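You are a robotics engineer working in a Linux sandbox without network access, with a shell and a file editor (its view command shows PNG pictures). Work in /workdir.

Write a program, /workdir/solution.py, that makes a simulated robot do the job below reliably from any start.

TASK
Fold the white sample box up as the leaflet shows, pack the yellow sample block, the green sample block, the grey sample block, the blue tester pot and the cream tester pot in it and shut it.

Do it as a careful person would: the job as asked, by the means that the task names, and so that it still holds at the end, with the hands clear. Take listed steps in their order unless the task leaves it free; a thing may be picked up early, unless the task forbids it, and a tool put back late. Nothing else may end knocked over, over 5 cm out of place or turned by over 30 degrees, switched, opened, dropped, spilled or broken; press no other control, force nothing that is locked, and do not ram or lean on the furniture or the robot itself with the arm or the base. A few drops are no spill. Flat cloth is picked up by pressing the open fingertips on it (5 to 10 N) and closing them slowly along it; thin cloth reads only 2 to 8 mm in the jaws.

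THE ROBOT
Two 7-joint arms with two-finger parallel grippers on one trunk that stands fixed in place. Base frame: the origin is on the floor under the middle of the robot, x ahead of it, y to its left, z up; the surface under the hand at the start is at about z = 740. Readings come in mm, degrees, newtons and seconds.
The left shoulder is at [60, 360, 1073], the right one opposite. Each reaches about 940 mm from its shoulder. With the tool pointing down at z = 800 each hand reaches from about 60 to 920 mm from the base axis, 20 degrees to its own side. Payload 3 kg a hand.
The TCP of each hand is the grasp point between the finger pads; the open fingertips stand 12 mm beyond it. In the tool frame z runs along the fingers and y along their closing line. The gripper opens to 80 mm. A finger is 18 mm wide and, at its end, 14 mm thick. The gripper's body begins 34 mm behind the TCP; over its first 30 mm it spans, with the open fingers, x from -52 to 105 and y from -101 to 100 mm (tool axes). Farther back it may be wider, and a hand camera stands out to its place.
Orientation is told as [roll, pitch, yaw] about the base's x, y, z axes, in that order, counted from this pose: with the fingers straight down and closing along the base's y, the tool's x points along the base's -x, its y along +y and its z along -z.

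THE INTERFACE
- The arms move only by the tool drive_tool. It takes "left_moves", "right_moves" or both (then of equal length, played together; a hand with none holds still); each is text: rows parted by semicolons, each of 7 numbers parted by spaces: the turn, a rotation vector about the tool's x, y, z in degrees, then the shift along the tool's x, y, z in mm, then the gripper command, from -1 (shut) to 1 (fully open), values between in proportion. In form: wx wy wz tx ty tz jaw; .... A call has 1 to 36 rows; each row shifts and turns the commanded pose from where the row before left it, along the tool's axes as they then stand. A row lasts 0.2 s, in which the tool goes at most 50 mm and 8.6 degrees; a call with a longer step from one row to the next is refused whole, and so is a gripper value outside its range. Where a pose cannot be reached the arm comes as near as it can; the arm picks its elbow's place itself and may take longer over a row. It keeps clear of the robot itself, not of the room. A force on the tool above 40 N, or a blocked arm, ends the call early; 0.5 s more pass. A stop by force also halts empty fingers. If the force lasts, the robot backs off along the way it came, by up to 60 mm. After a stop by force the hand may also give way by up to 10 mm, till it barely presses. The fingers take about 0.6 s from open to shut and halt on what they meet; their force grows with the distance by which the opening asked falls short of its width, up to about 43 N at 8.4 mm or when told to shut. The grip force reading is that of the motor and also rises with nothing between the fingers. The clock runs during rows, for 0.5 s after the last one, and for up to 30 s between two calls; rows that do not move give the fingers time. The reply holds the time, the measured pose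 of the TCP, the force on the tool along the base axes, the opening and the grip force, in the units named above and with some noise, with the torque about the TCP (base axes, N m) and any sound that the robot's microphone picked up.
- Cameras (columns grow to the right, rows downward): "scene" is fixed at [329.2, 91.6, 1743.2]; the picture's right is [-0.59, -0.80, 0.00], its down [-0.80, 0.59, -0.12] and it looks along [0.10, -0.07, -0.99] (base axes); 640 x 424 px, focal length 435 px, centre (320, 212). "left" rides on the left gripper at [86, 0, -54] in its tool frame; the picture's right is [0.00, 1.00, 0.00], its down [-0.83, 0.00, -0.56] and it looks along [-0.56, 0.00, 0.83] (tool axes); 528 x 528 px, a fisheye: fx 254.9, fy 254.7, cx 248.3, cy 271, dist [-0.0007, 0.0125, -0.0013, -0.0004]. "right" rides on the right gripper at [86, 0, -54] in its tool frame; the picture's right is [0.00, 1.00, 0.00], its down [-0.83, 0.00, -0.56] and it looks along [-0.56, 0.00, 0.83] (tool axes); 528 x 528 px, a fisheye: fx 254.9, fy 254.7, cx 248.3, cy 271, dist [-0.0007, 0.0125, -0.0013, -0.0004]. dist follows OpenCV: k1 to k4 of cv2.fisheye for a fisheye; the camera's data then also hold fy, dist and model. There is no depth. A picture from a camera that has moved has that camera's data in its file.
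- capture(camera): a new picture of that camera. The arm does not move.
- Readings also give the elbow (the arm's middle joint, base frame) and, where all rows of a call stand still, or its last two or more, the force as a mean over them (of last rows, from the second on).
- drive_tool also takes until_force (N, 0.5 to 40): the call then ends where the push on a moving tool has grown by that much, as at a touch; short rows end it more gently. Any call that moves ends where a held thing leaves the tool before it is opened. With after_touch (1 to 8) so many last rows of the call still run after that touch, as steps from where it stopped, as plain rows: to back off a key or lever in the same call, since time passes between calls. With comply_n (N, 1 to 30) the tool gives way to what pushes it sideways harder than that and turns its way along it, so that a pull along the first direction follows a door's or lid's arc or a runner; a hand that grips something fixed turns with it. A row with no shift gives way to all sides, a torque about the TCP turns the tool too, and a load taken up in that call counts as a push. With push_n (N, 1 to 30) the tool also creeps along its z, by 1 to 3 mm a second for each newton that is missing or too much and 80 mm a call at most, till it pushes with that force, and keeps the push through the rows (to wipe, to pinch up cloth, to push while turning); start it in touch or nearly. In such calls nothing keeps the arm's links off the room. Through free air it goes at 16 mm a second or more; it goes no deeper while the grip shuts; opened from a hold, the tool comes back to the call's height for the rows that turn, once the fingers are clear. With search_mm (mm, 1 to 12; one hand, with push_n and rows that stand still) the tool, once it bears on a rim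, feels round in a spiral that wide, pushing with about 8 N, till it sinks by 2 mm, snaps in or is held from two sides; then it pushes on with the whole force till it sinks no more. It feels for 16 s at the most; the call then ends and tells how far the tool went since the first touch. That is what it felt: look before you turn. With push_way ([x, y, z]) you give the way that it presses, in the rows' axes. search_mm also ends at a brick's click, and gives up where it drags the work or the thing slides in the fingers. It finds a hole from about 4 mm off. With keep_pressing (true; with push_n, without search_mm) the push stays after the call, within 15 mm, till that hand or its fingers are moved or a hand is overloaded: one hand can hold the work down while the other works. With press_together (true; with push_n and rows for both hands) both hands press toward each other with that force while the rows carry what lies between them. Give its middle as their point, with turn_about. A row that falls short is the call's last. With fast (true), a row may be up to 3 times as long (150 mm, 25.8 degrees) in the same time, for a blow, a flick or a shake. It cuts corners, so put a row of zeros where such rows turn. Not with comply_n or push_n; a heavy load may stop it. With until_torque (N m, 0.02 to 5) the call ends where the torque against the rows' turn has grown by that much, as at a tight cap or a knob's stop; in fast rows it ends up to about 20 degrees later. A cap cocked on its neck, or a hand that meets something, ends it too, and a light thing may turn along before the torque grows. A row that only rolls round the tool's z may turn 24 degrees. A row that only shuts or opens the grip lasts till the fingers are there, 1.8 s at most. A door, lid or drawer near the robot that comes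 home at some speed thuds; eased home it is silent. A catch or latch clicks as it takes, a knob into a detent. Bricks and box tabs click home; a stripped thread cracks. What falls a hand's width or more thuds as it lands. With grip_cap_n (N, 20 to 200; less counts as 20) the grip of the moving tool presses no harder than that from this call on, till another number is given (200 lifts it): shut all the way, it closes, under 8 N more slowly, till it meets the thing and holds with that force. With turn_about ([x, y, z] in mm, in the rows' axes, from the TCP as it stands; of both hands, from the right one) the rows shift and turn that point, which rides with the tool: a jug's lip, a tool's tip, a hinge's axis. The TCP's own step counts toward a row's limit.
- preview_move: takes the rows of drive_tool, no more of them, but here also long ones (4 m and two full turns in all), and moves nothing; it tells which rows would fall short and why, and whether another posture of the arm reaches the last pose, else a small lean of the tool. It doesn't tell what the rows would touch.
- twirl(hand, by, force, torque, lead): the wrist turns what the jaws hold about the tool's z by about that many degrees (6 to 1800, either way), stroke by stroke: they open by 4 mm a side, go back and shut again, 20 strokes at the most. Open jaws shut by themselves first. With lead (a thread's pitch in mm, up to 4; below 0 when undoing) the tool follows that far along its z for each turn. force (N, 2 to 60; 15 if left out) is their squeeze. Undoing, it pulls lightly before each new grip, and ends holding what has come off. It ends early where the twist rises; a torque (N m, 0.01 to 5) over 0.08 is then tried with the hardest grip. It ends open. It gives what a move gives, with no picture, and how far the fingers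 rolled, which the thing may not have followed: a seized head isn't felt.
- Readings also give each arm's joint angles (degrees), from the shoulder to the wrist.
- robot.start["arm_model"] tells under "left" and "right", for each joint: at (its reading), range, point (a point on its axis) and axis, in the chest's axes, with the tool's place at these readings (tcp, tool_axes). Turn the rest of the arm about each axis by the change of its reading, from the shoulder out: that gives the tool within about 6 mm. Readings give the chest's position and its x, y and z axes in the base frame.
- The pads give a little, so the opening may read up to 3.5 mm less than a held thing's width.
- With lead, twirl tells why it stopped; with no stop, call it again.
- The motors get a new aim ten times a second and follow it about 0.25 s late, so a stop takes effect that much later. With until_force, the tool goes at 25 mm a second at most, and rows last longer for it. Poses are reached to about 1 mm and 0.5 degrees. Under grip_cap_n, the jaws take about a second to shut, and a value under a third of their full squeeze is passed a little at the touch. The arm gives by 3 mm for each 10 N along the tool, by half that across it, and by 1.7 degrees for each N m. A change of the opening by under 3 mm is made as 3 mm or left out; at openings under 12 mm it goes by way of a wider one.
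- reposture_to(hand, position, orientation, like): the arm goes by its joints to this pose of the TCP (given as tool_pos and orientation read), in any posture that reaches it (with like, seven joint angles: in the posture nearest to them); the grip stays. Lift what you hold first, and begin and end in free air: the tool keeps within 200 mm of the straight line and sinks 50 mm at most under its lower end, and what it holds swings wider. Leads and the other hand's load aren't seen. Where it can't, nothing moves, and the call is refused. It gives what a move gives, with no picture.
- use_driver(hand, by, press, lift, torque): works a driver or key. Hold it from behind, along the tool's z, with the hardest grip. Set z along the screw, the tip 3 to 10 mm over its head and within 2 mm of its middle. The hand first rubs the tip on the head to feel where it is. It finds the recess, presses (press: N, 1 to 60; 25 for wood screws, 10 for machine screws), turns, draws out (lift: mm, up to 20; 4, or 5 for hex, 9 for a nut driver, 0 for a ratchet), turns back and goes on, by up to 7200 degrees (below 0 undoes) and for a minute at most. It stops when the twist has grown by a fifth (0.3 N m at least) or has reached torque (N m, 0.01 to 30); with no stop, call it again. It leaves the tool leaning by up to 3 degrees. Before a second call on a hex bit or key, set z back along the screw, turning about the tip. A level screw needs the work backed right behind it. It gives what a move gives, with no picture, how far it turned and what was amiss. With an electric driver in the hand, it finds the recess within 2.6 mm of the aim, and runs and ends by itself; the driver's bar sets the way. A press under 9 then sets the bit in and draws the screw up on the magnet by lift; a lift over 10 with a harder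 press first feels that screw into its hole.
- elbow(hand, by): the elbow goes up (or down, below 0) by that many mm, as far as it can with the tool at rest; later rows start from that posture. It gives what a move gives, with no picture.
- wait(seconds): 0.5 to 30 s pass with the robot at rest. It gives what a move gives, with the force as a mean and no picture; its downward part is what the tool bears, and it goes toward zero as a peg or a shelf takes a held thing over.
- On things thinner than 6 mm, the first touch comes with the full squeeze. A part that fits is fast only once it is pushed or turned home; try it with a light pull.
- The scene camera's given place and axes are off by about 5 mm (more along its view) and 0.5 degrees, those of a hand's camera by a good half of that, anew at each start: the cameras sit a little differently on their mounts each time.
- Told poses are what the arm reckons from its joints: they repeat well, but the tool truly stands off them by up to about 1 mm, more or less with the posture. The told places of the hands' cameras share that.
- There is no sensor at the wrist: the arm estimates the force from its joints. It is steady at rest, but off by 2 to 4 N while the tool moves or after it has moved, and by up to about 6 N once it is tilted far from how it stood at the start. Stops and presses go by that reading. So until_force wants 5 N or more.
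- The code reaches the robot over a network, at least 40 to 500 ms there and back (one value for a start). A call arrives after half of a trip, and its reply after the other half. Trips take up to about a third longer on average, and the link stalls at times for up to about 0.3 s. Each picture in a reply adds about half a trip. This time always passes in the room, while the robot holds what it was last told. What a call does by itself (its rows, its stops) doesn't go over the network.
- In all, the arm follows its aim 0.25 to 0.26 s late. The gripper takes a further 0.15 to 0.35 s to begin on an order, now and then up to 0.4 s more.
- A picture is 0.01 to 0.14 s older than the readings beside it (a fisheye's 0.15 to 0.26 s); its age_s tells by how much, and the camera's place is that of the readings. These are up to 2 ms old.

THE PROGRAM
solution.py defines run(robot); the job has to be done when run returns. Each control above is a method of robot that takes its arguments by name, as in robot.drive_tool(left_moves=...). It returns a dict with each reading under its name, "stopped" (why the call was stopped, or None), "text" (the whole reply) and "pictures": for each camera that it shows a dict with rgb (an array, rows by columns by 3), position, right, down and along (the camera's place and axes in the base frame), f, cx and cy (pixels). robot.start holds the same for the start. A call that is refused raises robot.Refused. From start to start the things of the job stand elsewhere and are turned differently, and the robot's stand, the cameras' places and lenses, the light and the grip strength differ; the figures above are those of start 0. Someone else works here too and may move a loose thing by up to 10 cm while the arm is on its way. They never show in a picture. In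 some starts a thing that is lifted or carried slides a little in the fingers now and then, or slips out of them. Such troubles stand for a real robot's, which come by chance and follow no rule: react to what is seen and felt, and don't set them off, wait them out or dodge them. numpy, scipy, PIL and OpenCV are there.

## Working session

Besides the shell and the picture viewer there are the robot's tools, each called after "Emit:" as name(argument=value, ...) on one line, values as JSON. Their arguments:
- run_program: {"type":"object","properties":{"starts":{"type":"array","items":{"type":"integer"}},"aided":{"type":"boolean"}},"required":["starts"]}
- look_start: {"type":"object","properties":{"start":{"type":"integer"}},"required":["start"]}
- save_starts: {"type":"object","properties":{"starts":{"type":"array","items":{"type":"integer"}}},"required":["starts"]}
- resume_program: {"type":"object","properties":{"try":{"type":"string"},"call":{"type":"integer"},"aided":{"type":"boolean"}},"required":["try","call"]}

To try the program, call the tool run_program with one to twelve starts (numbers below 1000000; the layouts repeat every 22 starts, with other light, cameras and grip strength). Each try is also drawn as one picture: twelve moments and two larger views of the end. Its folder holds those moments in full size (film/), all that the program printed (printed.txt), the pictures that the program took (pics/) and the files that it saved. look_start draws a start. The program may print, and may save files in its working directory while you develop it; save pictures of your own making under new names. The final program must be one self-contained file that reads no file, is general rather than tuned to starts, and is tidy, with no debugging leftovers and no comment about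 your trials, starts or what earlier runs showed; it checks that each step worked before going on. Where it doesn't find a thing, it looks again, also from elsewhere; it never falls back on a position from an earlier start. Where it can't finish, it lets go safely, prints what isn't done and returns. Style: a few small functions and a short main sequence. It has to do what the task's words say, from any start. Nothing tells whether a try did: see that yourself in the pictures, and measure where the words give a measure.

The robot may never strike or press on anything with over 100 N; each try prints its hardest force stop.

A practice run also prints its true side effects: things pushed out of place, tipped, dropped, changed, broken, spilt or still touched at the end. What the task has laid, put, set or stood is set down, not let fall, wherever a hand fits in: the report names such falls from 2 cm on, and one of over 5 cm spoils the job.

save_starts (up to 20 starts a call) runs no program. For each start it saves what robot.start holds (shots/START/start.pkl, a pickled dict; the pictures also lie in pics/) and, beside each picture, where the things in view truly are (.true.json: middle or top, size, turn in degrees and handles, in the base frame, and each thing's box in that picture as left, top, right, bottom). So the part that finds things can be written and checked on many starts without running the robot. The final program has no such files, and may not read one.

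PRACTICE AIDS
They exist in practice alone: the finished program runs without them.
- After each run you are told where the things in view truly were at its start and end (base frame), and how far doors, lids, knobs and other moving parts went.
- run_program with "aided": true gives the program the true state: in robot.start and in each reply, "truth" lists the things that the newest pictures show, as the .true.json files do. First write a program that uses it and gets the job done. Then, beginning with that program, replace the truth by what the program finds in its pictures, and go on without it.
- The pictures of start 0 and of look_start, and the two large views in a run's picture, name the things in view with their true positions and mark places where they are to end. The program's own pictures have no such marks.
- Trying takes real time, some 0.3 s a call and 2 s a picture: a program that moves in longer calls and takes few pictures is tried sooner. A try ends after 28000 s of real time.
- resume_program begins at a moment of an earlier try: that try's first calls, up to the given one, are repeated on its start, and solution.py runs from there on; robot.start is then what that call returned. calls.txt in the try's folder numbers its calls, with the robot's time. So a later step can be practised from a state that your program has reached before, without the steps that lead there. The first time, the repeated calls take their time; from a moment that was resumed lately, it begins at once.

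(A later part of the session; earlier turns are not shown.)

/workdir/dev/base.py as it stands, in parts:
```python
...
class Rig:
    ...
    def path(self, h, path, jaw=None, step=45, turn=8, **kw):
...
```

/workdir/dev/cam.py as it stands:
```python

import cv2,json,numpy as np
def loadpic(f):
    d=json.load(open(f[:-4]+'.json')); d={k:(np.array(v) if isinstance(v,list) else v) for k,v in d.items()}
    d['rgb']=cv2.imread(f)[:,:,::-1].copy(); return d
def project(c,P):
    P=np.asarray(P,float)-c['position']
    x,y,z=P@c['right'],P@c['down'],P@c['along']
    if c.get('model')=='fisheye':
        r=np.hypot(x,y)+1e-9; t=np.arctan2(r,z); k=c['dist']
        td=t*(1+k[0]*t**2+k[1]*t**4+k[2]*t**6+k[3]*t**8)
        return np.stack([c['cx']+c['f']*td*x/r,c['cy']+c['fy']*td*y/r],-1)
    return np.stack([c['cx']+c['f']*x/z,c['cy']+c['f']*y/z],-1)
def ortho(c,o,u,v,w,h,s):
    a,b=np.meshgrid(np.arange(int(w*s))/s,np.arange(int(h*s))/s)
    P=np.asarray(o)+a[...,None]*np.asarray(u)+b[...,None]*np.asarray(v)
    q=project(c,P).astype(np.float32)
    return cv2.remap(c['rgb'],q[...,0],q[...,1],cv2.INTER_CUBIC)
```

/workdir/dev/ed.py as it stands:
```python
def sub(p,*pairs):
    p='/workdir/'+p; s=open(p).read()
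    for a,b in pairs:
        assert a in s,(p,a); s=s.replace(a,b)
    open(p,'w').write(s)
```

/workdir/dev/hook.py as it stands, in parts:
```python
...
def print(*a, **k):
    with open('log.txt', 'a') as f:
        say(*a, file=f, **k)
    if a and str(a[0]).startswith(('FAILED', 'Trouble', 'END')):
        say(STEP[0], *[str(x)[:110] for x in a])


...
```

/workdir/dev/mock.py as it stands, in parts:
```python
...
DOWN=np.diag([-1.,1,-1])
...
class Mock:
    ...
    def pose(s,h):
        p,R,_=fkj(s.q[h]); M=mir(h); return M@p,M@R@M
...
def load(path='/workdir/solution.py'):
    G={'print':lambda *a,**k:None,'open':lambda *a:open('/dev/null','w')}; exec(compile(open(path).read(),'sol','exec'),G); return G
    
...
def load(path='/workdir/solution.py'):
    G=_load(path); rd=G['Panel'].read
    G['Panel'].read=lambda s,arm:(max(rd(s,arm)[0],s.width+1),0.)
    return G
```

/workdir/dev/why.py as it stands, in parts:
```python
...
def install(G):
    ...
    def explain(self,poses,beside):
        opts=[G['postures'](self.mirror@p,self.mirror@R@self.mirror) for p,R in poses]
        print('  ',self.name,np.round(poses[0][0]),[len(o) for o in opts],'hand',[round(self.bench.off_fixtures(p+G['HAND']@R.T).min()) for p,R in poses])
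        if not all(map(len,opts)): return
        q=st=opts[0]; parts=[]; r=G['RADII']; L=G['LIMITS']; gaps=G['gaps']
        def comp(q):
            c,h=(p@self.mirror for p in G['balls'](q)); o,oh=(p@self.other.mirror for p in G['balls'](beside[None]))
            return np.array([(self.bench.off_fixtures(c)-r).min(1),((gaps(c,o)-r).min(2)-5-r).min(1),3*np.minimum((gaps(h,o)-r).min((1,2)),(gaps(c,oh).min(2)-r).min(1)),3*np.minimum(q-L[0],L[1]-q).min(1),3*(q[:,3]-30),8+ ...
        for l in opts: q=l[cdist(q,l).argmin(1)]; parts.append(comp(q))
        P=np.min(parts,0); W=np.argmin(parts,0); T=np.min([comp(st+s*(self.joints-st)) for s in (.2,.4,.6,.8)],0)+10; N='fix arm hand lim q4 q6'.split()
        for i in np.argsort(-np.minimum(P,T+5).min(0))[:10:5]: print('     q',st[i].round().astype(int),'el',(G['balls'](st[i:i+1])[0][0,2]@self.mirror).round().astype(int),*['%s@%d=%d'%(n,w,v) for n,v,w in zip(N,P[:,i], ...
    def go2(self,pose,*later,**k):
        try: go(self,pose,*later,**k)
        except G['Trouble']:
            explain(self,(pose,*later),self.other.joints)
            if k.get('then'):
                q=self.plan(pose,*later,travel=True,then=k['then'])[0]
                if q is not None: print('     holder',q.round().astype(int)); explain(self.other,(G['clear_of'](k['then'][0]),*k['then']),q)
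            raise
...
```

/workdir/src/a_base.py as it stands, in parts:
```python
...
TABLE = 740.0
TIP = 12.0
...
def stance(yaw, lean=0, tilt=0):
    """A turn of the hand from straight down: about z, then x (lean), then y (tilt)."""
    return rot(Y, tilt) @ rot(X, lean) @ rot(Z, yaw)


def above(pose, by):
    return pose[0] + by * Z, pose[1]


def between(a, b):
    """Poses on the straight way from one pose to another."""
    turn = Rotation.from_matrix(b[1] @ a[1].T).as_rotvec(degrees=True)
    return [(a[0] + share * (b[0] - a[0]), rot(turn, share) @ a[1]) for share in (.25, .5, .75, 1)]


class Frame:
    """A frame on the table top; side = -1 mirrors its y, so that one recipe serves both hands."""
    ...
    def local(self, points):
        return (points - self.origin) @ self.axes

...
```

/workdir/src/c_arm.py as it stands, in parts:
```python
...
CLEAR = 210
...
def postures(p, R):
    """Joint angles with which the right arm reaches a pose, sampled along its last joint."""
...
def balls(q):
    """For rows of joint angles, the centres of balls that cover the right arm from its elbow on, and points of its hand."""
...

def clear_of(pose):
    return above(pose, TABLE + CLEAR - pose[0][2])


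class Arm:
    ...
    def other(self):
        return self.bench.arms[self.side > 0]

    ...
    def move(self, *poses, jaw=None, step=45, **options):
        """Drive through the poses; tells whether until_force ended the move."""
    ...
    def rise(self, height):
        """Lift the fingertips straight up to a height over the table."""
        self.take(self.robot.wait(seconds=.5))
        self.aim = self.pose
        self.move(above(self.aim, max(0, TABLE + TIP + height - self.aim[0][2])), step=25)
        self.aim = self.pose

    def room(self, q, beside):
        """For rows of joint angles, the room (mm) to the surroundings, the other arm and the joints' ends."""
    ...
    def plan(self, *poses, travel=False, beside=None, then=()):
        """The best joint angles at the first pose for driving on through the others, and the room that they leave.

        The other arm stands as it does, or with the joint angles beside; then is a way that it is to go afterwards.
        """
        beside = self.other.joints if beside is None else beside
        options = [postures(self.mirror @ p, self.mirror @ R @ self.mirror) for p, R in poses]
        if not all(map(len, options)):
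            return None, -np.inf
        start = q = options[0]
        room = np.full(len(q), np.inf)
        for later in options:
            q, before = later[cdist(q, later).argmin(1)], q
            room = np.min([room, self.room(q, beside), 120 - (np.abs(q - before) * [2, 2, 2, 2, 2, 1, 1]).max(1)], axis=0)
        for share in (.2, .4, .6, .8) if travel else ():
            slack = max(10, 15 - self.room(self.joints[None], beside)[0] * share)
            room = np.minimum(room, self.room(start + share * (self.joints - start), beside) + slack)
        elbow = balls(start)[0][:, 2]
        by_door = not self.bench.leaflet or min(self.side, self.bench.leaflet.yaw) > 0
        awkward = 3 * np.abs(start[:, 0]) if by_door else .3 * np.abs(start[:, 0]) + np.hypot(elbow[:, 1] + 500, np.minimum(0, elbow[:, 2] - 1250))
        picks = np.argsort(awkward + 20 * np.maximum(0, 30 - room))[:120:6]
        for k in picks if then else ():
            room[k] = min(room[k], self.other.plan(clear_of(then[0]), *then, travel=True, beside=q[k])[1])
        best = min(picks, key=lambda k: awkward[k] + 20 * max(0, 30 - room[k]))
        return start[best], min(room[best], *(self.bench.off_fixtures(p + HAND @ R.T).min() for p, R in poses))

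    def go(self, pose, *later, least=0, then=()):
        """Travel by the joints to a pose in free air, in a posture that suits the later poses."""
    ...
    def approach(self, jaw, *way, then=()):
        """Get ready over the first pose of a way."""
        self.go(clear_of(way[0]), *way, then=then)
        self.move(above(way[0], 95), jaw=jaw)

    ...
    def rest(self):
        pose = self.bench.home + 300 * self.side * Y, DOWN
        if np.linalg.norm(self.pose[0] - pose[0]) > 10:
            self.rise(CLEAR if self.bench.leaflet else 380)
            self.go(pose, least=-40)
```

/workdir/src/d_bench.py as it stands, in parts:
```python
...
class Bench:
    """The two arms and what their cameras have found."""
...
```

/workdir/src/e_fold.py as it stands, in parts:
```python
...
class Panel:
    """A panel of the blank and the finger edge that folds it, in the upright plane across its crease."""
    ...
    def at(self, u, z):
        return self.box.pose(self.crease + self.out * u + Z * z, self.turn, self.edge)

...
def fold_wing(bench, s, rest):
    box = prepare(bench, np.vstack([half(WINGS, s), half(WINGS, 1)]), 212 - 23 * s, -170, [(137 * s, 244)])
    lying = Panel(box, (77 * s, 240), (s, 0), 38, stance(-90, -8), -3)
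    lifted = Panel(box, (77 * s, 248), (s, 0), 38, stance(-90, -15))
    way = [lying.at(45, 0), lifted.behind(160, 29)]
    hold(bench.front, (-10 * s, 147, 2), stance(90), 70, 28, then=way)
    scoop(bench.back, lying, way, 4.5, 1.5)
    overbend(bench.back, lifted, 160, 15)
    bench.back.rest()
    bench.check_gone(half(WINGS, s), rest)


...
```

```bash
cd /workdir; python3 - <<'E'
import sys; sys.path.insert(0,'dev')
from ed import sub
sub('dev/why.py',("for i in np.argsort(-np.minimum(P,T+5).min(0))[:10:5]:","for i in [np.argmax(np.minimum(P,T+5).min(0)-999*(f*st[:,1]<0)) for f in (1,-1)]:"),
("if q is not None: print(","p,R=later[-1]; l=G['postures'](self.mirror@p,self.mirror@R@self.mirror)\n                if q is not None: q=l[cdist(q[None],l).argmin()]; print('     now',self.other.joints.round()); print("),
("(G['clear_of'](k['then'][0]),*k['then'])","G['from_above'](k['then'])"))
sub('src/c_arm.py',("def clear_of(pose):\n    return above(pose, TABLE + CLEAR - pose[0][2])\n","def from_above(way):\n    \"\"\"A way with the descent to it from a height that is clear of the box.\"\"\"\n    entry = above(way[0], TABLE + CLEAR - way[0][0][2])\n    return [entry, *between(entry, way[0]), *way[1:]]\n"),
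("self.other.plan(clear_of(then[0]), *then, travel","self.other.plan(*from_above(then), travel"),
("self.go(clear_of(way[0]), *way, then=then)","self.go(*from_above(way), then=then)"))
E
for a in "1 235 -120" "10 235 -240" "11 150 -240" "11 150 -300"; do set -- $a; S="(1,)" ./d3 "[$1]" "[(447,-2,98,392)]" "[$2]" "[$3]" why | cut -c1-160; done
```

```text
op 1  y: [-120] (side +1 | side -1)
   right [ 554. -163.  950.] [328, 328, 332, 332, 336, 280] hand [92, 70, 49, 27, 6, 88]
     q [-56  27  75 129 -15  45 -69] el [ 216 -447 1346] arm@5=9 hand@1=-1
     q [ 124  -27 -105  129  -15   45  -69] el [ 216 -447 1346] arm@5=9 hand@1=-1
447 235        Tr  | 
op 10  y: [-240] (side +1 | side -1)
   right [705. -93. 950.] [136, 136, 136, 136, 136, 136, 136, 136, 136, 136, 136] hand [234, 212, 191, 169, 148, 148, 148, 148, 148, 148, 148]
     q [-26  61  72  86 -58  76 -47] el [ 354 -415 1205]
     q [151 -75 -94  84 -75  88 -43] el [ 369 -434 1149] lim@4=21
     now [-108.  -54.   91.   80.   54.   95.   -9.]
     holder [-19  73  56  84 -66  60 -45]
   left [549. -28. 950.] [220, 232, 236, 236, 224, 168] hand [106, 84, 62, 41, 19, 84]
     q [ 39  19  -2 112  12  46 -53] el [ 204  247 1344] arm@2=12 hand@1=-2 Tfix=-2
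     q [-117  -22  152  112   24   48  -61] el [ 178  212 1339] arm@5=-3 hand@1=-2 lim@5=3
447 235        Tr  | 
op 11  y: [-240] (side +1 | side -1)
   right [600. -96. 950.] [260, 260, 260, 260, 256, 256, 256, 256, 256, 256, 256] hand [140, 119, 97, 76, 54, 54, 54, 54, 54, 54, 54]
     q [-38  45  74 111 -49  64 -41] el [ 299 -444 1279]
     q [-106  -26  129  114   26   52  -89] el [ 174 -200 1334]
     now [-108.  -54.   91.   80.   54.   95.   -9.]
     holder [-30  68  60 108 -75  57 -31]
   left [732.   9. 950.] [120, 120, 120, 120, 116, 152] hand [266, 244, 223, 201, 180, 123]
     q [ 38  42 -16  77  19  56 -65] el [ 287  211 1254] arm@4=-30 Tfix=-35
     q [-164  -42 -166   78   -5   54  -53] el [ 314  265 1255] arm@4=0 lim@5=-16 Thand=-12
447 150        Tr  | 
op 11  y: [-300] (side +1 | side -1)
   right [ 609. -156.  950.] [288, 288, 288, 288, 284, 284, 284, 284, 284, 284, 284] hand [140, 119, 97, 76, 54, 54, 54, 54, 54, 54, 54]
     q [-47  46  77 115 -51  64 -45] el [ 283 -481 1279]
     q [ 133  -46 -103  115  -51   64  -45] el [ 283 -481 1279]
     now [-108.  -54.   91.   80.   54.   95.   -9.]
     holder [-38  68  61 111 -77  57 -35]
   left [740. -51. 950.] [96, 96, 96, 92, 92, 136] hand [266, 244, 223, 201, 180, 123]
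     q [ 58  62 -53  60  53  72 -71] el [ 276  138 1177] fix@4=-26 arm@4=-36 Tfix=-50
     q [-135  -53  155   62   27   63  -63] el [ 294  175 1205] fix@4=21 arm@4=-23 lim@5=-6
447 150        Tr  | 
```

```bash
cd /workdir; python3 - <<'E'
import sys; sys.path.insert(0,'dev')
from ed import sub
sub('src/c_arm.py',("    entry = above(way[0], TABLE + CLEAR - way[0][0][2])\n","    entry = backed(way[0], TABLE + CLEAR - way[0][0][2])\n"),
("self.move(above(way[0], 95), jaw=jaw)","self.move(backed(way[0], 95), jaw=jaw)"))
sub('src/a_base.py',("def between(a, b):","def backed(pose, by):\n    \"\"\"A pose drawn back along the fingers till it is higher by so much.\"\"\"\n    return pose[0] + by * pose[1][:, 2] / pose[1][2, 2], pose[1]\n\n\ndef between(a, b):"))
sub('src/e_fold.py',("""    lying = Panel(box, (77 * s, 240), (s, 0), 38, stance(-90, -8), -3)
    lifted = Panel(box, (77 * s, 248), (s, 0), 38, stance(-90, -15))
""","""    lying, lifted = (Panel(box, (77 * s, 248), (s, 0), 38, stance(-90, -15), wedge) for wedge in (-3, 0))
"""))
E
python3 - <<'E'
import sys; sys.path[:0]=['/workdir/dev','/workdir']
import os; os.chdir('/workdir')
from ov import *
b=Frame(0,0,0)
for t in (stance(-90,-15),stance(90,15)):
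  P=Panel(b,(77,248),(1,0),38,t); p,R=P.at(45,0); print(P.edge,b.local(p+R[:,2]*12).round(), b.local(p+R@[105,0,-36]).round())
E
time S="(1,)" timeout 575 ./d3 "[1,2,7,9,10,11]" "[(447,-2,98,392)]" "[150,190,240]" "[-60,-120,-180,-240,-300]"
```

```text
[  9. -14.  12.] [136. 239.   2.] [136. 353.  22.]
[ 9. 14. 12.] [136. 257.   2.] [136. 143.  22.]
op 1  y: [-60, -120, -180, -240, -300] (side +1 | side -1)
447 150        Tl       Tl  hand-32       Tl       Tl  | 
447 190        Tl       Tl  door-10       Tl       Tl  | 
447 240        Tr  hand-27       Tl       Tl       Tl  | 
op 2  y: [-60, -120, -180, -240, -300] (side +1 | side -1)
447 150    hand+7   hand+7   hand+7    arm-3       Tl  | 
447 190        Tl    lim+2    lim+1  hand-43       Tl  | 
447 240        Tl       Tl       Tl       Tl       Tl  | 
op 7  y: [-60, -120, -180, -240, -300] (side +1 | side -1)
447 150    hand+4    arm-1   hand+4    arm+0       Tl  | 
447 190     lim+3    arm+0   hand+4   hand+4       Tl  | 
447 240        Tl    arm+0    arm+3       Tl       Tl  | 
op 9  y: [-60, -120, -180, -240, -300] (side +1 | side -1)
447 150        Tr       Tr    arm-8    arm+6    lim+5  | 
447 190        Tr       Tr    arm-5    lim+6    lim+0  | 
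447 240        Tr       Tr    arm+2    lim-2    lim+0  | 
op 10  y: [-60, -120, -180, -240, -300] (side +1 | side -1)
447 150        Tr       Tr       Tr       Tr       Tr  | 
447 190        Tr       Tr       Tr       Tr       Tr  | 
447 240        Tr       Tr       Tr  door-12   door-7  | 
op 11  y: [-60, -120, -180, -240, -300] (side +1 | side -1)
447 150        Tr       Tr       Tr       Tr       Tr  | 
447 190        Tr       Tr       Tr       Tr       Tr  | 
447 240        Tr       Tr       Tr       Tr       Tr  | 
real	1m18.206s
user	2m13.482s
sys	0m7.505s
```

```bash
cd /workdir; sed -i 's/Panel(box, (77 \* s, 248)/Panel(box, (77 * s, 255)/' src/e_fold.py; for a in "1 240 -120" "10 240 -240" "11 150 -240" "11 150 -210"; do set -- $a; S="(1,)" ./d3 "[$1]" "[(447,-2,98,392)]" "[$2]" "[$3]" why | cut -c1-160; done
```

```text
op 1  y: [-120] (side +1 | side -1)
   x | arm 5 plate/l7@rd100; hand -22 block/plate@rd173; lim 3 l3@ld13; leaf 5 rbody@rd16;
447 240   hand-27  | 
op 10  y: [-240] (side +1 | side -1)
   x | door -1 l@lr319;
447 240   door-11  | 
op 11  y: [-240] (side +1 | side -1)
   right [600. -96. 950.] [260, 260, 260, 260, 256, 256, 256, 256, 256, 256, 256] hand [140, 119, 97, 76, 54, 54, 54, 54, 54, 54, 54]
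     q [-38  45  74 111 -49  64 -41] el [ 299 -444 1279]
     q [-106  -26  129  114   26   52  -89] el [ 174 -200 1334]
     now [-108.  -54.   91.   80.   54.   95.   -9.]
     holder [-30  68  60 108 -75  57 -31]
   left [712.  76. 950.] [144, 144, 144, 136, 136, 156] hand [255, 236, 217, 198, 178, 123]
     q [ 54  38 -40  94  45  53 -87] el [ 246  192 1282] arm@5=-23 Tfix=-28
     q [-138  -33  156   95   33   48  -81] el [ 259  228 1295] arm@5=-12 lim@4=-2
447 150        Tr  | 
op 11  y: [-210] (side +1 | side -1)
   right [596. -66. 950.] [248, 248, 248, 248, 244, 244, 244, 244, 244, 244, 244] hand [140, 119, 97, 76, 54, 54, 54, 54, 54, 54, 54]
     q [-34  49  75 109 -53  67 -37] el [ 315 -437 1262]
     q [ 146  -49 -105  109  -53   67  -37] el [ 315 -437 1262]
     now [-108.  -54.   91.   80.   54.   95.   -9.]
     holder [-26  69  61 105 -75  58 -29]
   left [708. 106. 950.] [152, 152, 148, 144, 140, 164] hand [255, 236, 217, 198, 178, 123]
     q [ 52  35 -39  98  43  52 -89] el [ 245  208 1295] arm@5=-29 Tfix=-33
     q [-142  -31  158   99   32   47  -83] el [ 257  243 1306] arm@5=-16 lim@5=-11
447 150        Tr  | 
```

```bash
cd /workdir; python3 - <<'E'
import sys; sys.path.insert(0,'dev')
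from ed import sub
sub('src/c_arm.py',('"""Lift the fingertips straight up to a height over the table."""','"""Draw the fingers back till their tips are at a height over the table."""'),
("self.move(above(self.aim, max(0, TABLE + TIP + height","self.move(backed(self.aim, max(0, TABLE + TIP + height"))
E
cat > /tmp/t.py <<'E'
import sys,pickle; sys.path[:0]=['dev','.']
from ov import *
from mock import Mock
st=pickle.load(open('shots/12/start.pkl','rb')); L=Frame(447,-2,98)
m=Mock(st['left_joint angles'],st['right_joint angles'],(L(0,96,0)[:2],L.yaw)); m.tag=lambda:'x'
b=Bench(m); a=b.arms[0]; b.rest(); print(a.joints.round(),a.pose[0].round()); b.leaflet=L; b.end=340
print('room now',a.room(a.joints[None],a.other.joints))
for home in ((690,148,1130),(650,200,1130),(600,150,1130)):
  Q=postures(a.mirror@home,DOWN); Q=Q[(Q[:,1]>0)&(np.abs(Q[:,4])<60)]; print(home)
  for q in Q[np.argsort(Q[:,0])][::8]: print(q.round().astype(int),(balls(q[None])[0][0,2]@a.mirror).round(),[int(a.room((q+s*(a.joints-q))[None],a.other.joints)[0]) for s in (0,.2,.4,.6,.8)])
E
python3 /tmp/t.py
```

```text
[-69. -10.  71. 113.  10.  70.  -1.] [ 600.  300. 1130.]
room now [31.19512679]
(690, 148, 1130)
[-35  56  91  79 -57  96  47] [ 323.  441. 1249.] [-49, -60, -60, -60, -41]
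[-21  28  51  83 -22  80  31] [ 263.  369. 1328.] [-60, -60, -60, -52, -11]
[ 33  20 -18  83   6  77  15] [ 228.  281. 1342.] [-3, -48, -56, -39, -5]
[ 68  38 -70  81  36  85  -1] [ 213.  188. 1305.] [92, 9, -60, -60, -31]
(650, 200, 1130)
[-51  41  88  95 -41  85  41] [ 255.  471. 1310.] [-60, -60, -60, -60, -26]
[-49  28  77  97 -27  78  33] [ 228.  429. 1345.] [-60, -60, -60, -53, -11]
[ 0 10 16 98 -3 73 17] [ 191.  336. 1371.] [-46, -44, -32, -13, 9]
[ 76  22 -71  97  22  76   1] [ 171.  239. 1355.] [70, -2, -44, -43, -10]
[ 81  38 -86  96  38  83  -9] [ 171.  176. 1319.] [91, 27, -51, -60, -31]
(600, 150, 1130)
[-55  28  89 104 -29  77  41] [ 213.  434. 1352.] [-60, -60, -60, -50, -10]
[-53  45  97 102 -45  86  51] [ 256.  483. 1304.] [-60, -60, -60, -60, -30]
[-33   6  56 105  -5  71  25] [ 164.  345. 1382.] [-40, -29, -15, 0, 15]
[  16   87  162   36   23  233 -151] [ 353.  250. 1168.] [-162, -64, -50, -53, -42]
[ 27   3  -6 105   0  71  21] [ 154.  322. 1383.] [-11, -16, -11, 1, 17]
[ 78   7 -60 105   6  71  17] [ 145.  298. 1382.] [18, -10, -21, -11, 11]
[ 96  17 -82 105  17  73   9] [ 131.  249. 1372.] [79, 16, -25, -30, -3]
[ 97  29 -89 104  29  77   1] [ 122.  199. 1350.] [85, 44, -28, -49, -18]
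```

```bash
cd /workdir; wc -l src/*.py; cat src/a_base.py src/b_eye.py
```

```text
   87 src/a_base.py
  123 src/b_eye.py
  205 src/c_arm.py
  357 src/d_bench.py
  258 src/e_fold.py
 1030 total
"""Fold the sample box, pack the five samples in it and shut it.

The box frame has its origin under the middle of the base and y toward the lid. The hand on
the side of the front wall is called front, the hand on the side of the lid is called back.
"""
import re

import cv2
import numpy as np
from scipy.ndimage import map_coordinates
from scipy.optimize import minimize
from scipy.spatial.distance import cdist
from scipy.spatial.transform import Rotation

X, Y, Z = np.eye(3)
DOWN = np.diag([-1.0, 1.0, -1.0])
TABLE = 740.0
TIP = 12.0


class Trouble(Exception):
    """A step did not come out as it should."""


# ---------------------------------------------------------------- geometry

def rot(axis, degrees):
    return Rotation.from_rotvec(np.multiply.outer(np.radians(degrees), axis)).as_matrix()


def cs(degrees):
    return np.cos(np.radians(degrees)), np.sin(np.radians(degrees))


def wrap(degrees, period=360):
    return (degrees + period / 2) % period - period / 2


def grid(*ranges):
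    axes = [np.arange(low, high + step / 2, step) for low, high, step in ranges]
    return np.stack(np.meshgrid(*axes), -1).reshape(-1, len(axes))


def stance(yaw, lean=0, tilt=0):
    """A turn of the hand from straight down: about z, then x (lean), then y (tilt)."""
    return rot(Y, tilt) @ rot(X, lean) @ rot(Z, yaw)


def above(pose, by):
    return pose[0] + by * Z, pose[1]


def backed(pose, by):
    """A pose drawn back along the fingers till it is higher by so much."""
    return pose[0] + by * pose[1][:, 2] / pose[1][2, 2], pose[1]


def between(a, b):
    """Poses on the straight way from one pose to another."""
    turn = Rotation.from_matrix(b[1] @ a[1].T).as_rotvec(degrees=True)
    return [(a[0] + share * (b[0] - a[0]), rot(turn, share) @ a[1]) for share in (.25, .5, .75, 1)]


class Frame:
    """A frame on the table top; side = -1 mirrors its y, so that one recipe serves both hands."""

    def __init__(self, x, y, yaw, side=1):
        self.x, self.y, self.yaw, self.side = x, y, yaw, side
        self.flip = np.diag([1.0, side, 1.0])
        self.axes = rot(Z, yaw) @ self.flip
        self.origin, self.numbers = np.array([x, y, TABLE]), np.array([x, y, yaw + 90 - 90 * side])

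    def __call__(self, *point):
        return self.origin + self.axes @ np.array(point, float)

    def local(self, points):
        return (points - self.origin) @ self.axes

    def pose(self, point, turn, tool=(0, 0, TIP)):
        """The pose of the TCP that brings a point of the tool to a point of this frame."""
        R = self.axes @ turn @ DOWN @ self.flip
        return self(*point) - R @ self.flip @ np.array(tool, float), R

    def toward(self, other, share):
        return Frame(*(self.origin + share * (other.origin - self.origin))[:2], self.yaw + share * (other.yaw - self.yaw), self.side)


# ---------------------------------------------------------------- seeing

def outline(corners, drop=0, spacing=12):
    """Rows of (x, y, z, normal x, normal y, height of the side face) along anticlockwise corners."""
    rows = []
    for a, b in zip(np.array(corners, float), np.array(corners[1:], float)):
        count = max(1, round(np.linalg.norm(b - a) / spacing))
        normal = np.cross(b - a, Z)[:2] / np.linalg.norm((b - a)[:2])
        rows += [(*(a + (b - a) * (k + .5) / count), *normal, drop) for k in range(count)]
    return np.array(rows)


def mirrored(*parts):
    half = np.vstack(parts)
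    return np.vstack([half, half * [-1, 1, 1, -1, 1, 1]])


WINGS = mirrored(outline([(90, 142, 2), (101, 153, 2), (115.5, 177, 2), (115.5, 261, 2), (88, 270.5, 2)], 2, 6))
FLAP = mirrored(outline([(69.5, 290, 2), (61.5, 320, 2), (0, 320, 2)], 2, 6))
BENT_FLAP = mirrored(outline([(69.5, 287, 8), (61.5, 307, 30), (0, 307, 30)], 0, 4))
FRONT = mirrored(outline([(0, -179.5, 3), (28, -179.5, 3)], 3, 6), outline([(28, -182, 3), (60, -182, 3)], 3, 6),
                 outline([(76, -179.5, 3), (77.5, -142, 3)], 3, 6))
SIDES = mirrored(outline([(126, -117, 3), (126, -80, 3), (128, -77, 3), (128, 77, 3), (126, 80, 3), (126, 113, 3)], 3, 6))
TRAY = mirrored(outline([(0, -83, 50), (83, -83, 50), (83, 70, 48.5)], 48, 6))
LID = np.vstack([WINGS, FLAP])
BLANK = np.vstack([LID, FRONT, SIDES])
LEAFLET = outline([(-210, 0, 0), (210, 0, 0)], 0, 6)
LABEL = mirrored(outline([(0, -22.5, 18), (15, -22.5, 18), (15, -9.5, 18), (0, -9.5, 18)], 0, 5))
BLOCK = np.vstack([mirrored(outline([(0, -27.5, 18), (20, -27.5, 18), (20, 27.5, 18), (0, 27.5, 18)], 18, 5)), LABEL * [1, 1, 1, -1, -1, 1]])
POT = mirrored(outline([(21 * cs(a)[1], -21 * cs(a)[0], 19) for a in range(0, 181, 18)], 8))
COLOURS = {'yellow sample block': [(.33, -.66, -.4)], 'green sample block': [(-.29, -.39, -.8), (-.15, -.17, -.2)],
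           'grey sample block': [], 'blue tester pot': [(-.52, .38, -.8)], 'cream tester pot': [(.16, -.31, .05)]}


class View:
    """A picture as log brightness and hue, with the table as its neutral grey."""

    def __init__(self, picture, mount=np.zeros(6)):
        self.lens = picture
        self.remount(mount)
        rgb = cv2.GaussianBlur(picture['rgb'].astype(np.float32), (0, 0), .7) + 3
        if picture.get('model') == 'fisheye':
            rows, columns = np.indices(rgb.shape[:2])
            rgb[(rows > 330) | (np.hypot(columns - picture['cx'], rows - picture['cy']) > 285)] = np.nan
        table = grid((350, 800, 15), (-320, 320, 15), (TABLE, TABLE, 1))
        rgb /= [np.nanmedian(self.sample(rgb[..., k] / rgb.mean(2), table)) for k in range(3)]
        chroma = (rgb[..., ::2] - rgb[..., 1:2]) / (rgb.mean(2, keepdims=True) + 10)
        self.bright = np.log(rgb.mean(2) / np.nanmedian(self.sample(rgb.mean(2), table)))
        self.hue = chroma / (np.linalg.norm(chroma, axis=2, keepdims=True) + .3)

    def remount(self, mount):
        """Correct the camera's told place by a shift (mm) and a turn (fifths of a degree)."""
        axes = np.array([self.lens[key] for key in ('right', 'down', 'along')]).T
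        self.place, self.axes = self.lens['position'] + axes @ mount[:3], axes @ rot(mount[3:], .2)

    def sample(self, image, points):
        lens = self.lens
        x, y, z = np.moveaxis((points - self.place) @ self.axes, -1, 0)
        r = np.hypot(x, y) + 1e-9
        t = np.minimum(np.arctan2(r, z), 1.5)
        t = t * np.polyval([*lens['dist'][::-1], 1], t * t) if lens.get('model') == 'fisheye' else np.tan(t)
        pixels = [lens['cy'] + lens.get('fy', lens['f']) * t * y / r, lens['cx'] + lens['f'] * t * x / r]
        return map_coordinates(image, pixels, order=1, cval=np.nan)

    def white(self):
        return self.bright / .35

    def card(self):
        """High on the card's white faces and on its brown cut edges."""
        return self.white() + self.hue @ [5, -5]

    def pale(self):
        """The brightness of whatever is grey, in warm light or in cold."""
        tint = cv2.GaussianBlur(self.hue, (3, 3), 1) @ [[4.8, .5], [1.4, -1.7]]
        return np.where(np.linalg.norm(tint, axis=2) < 1, self.bright / .7, np.nan)

    def like(self, colours):
        """High where the picture has one of the colours' hues and at least its brightness."""
        return 2 * np.exp(np.max([3 * np.minimum(0, self.bright - dimmest) - 2.5 * ((self.hue - hue) ** 2).sum(2) / np.dot(hue, hue)
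                                  for *hue, dimmest in colours], axis=0))

    def steps(self, image, shape, poses, reach):
        """For each pose (x, y, yaw) and outline point, how much the image falls from inside to outside."""
        c, s = cs(poses[:, 2:])
        edge, normal = (np.stack([c * x - s * y, s * x + c * y, 0 * c * x], -1) for x, y in (shape.T[:2], shape.T[3:5]))
        edge += (poses * [1, 1, 0])[:, None] + np.outer(TABLE + shape[:, 2], Z)
        seen_face = (((self.place - edge) * normal).sum(2) > 0) * shape[:, 5]
        outside = edge + reach * normal - seen_face[..., None] * Z
        return np.tanh(self.sample(image, edge - reach * normal) - self.sample(image, outside))


def fit(views, paint, shape, poses, step, finest=3.5, sense=np.array):
    """Beam search for the pose at which the outline parts the painted pictures best, and its score."""
    images = [paint(view) for view in views]
    around = grid(*[(-1, 1, 1)] * 3) * [1, 1, 114 / np.ptp(shape[:, :2], axis=0).max()]
    while True:
        points = shape[::1 + len(poses) * len(shape) // 2000000]
        steps = sense([view.steps(image, points, poses, max(step, finest)) for view, image in zip(views, images)])
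        steps = np.nansum(steps, 0) / np.maximum(np.isfinite(steps).sum(0), 1)
        scores = steps.mean(1) - steps.std(1) / 3
        if step < .2:
            return poses[scores.argmax()], scores.max()
        step /= 2
        best = poses[np.argsort(-scores)[:int(10 + 10 * step)]]
        poses = np.unique((best[:, None] + around * step).reshape(-1, 3).round(3), axis=0)


def calibrate(views, pose):
    """The error of a camera's mount that makes its views of the flat blank agree."""
    images = [view.white() for view in views]

    def misfit(guess, reach):
        for view in views:
            view.remount(guess[3:])
        at = (pose + guess[:3] * [1, 1, .2])[None]
        return .002 * guess[3:] @ guess[3:] - sum(np.nansum(view.steps(image, BLANK, at, reach)) for view, image in zip(views, images))

    guess = np.zeros(9)
    for reach in (6, 3, 2):
        guess = minimize(misfit, guess, (reach,), options={'eps': .02, 'maxiter': 60}).x
    return guess[3:]
```

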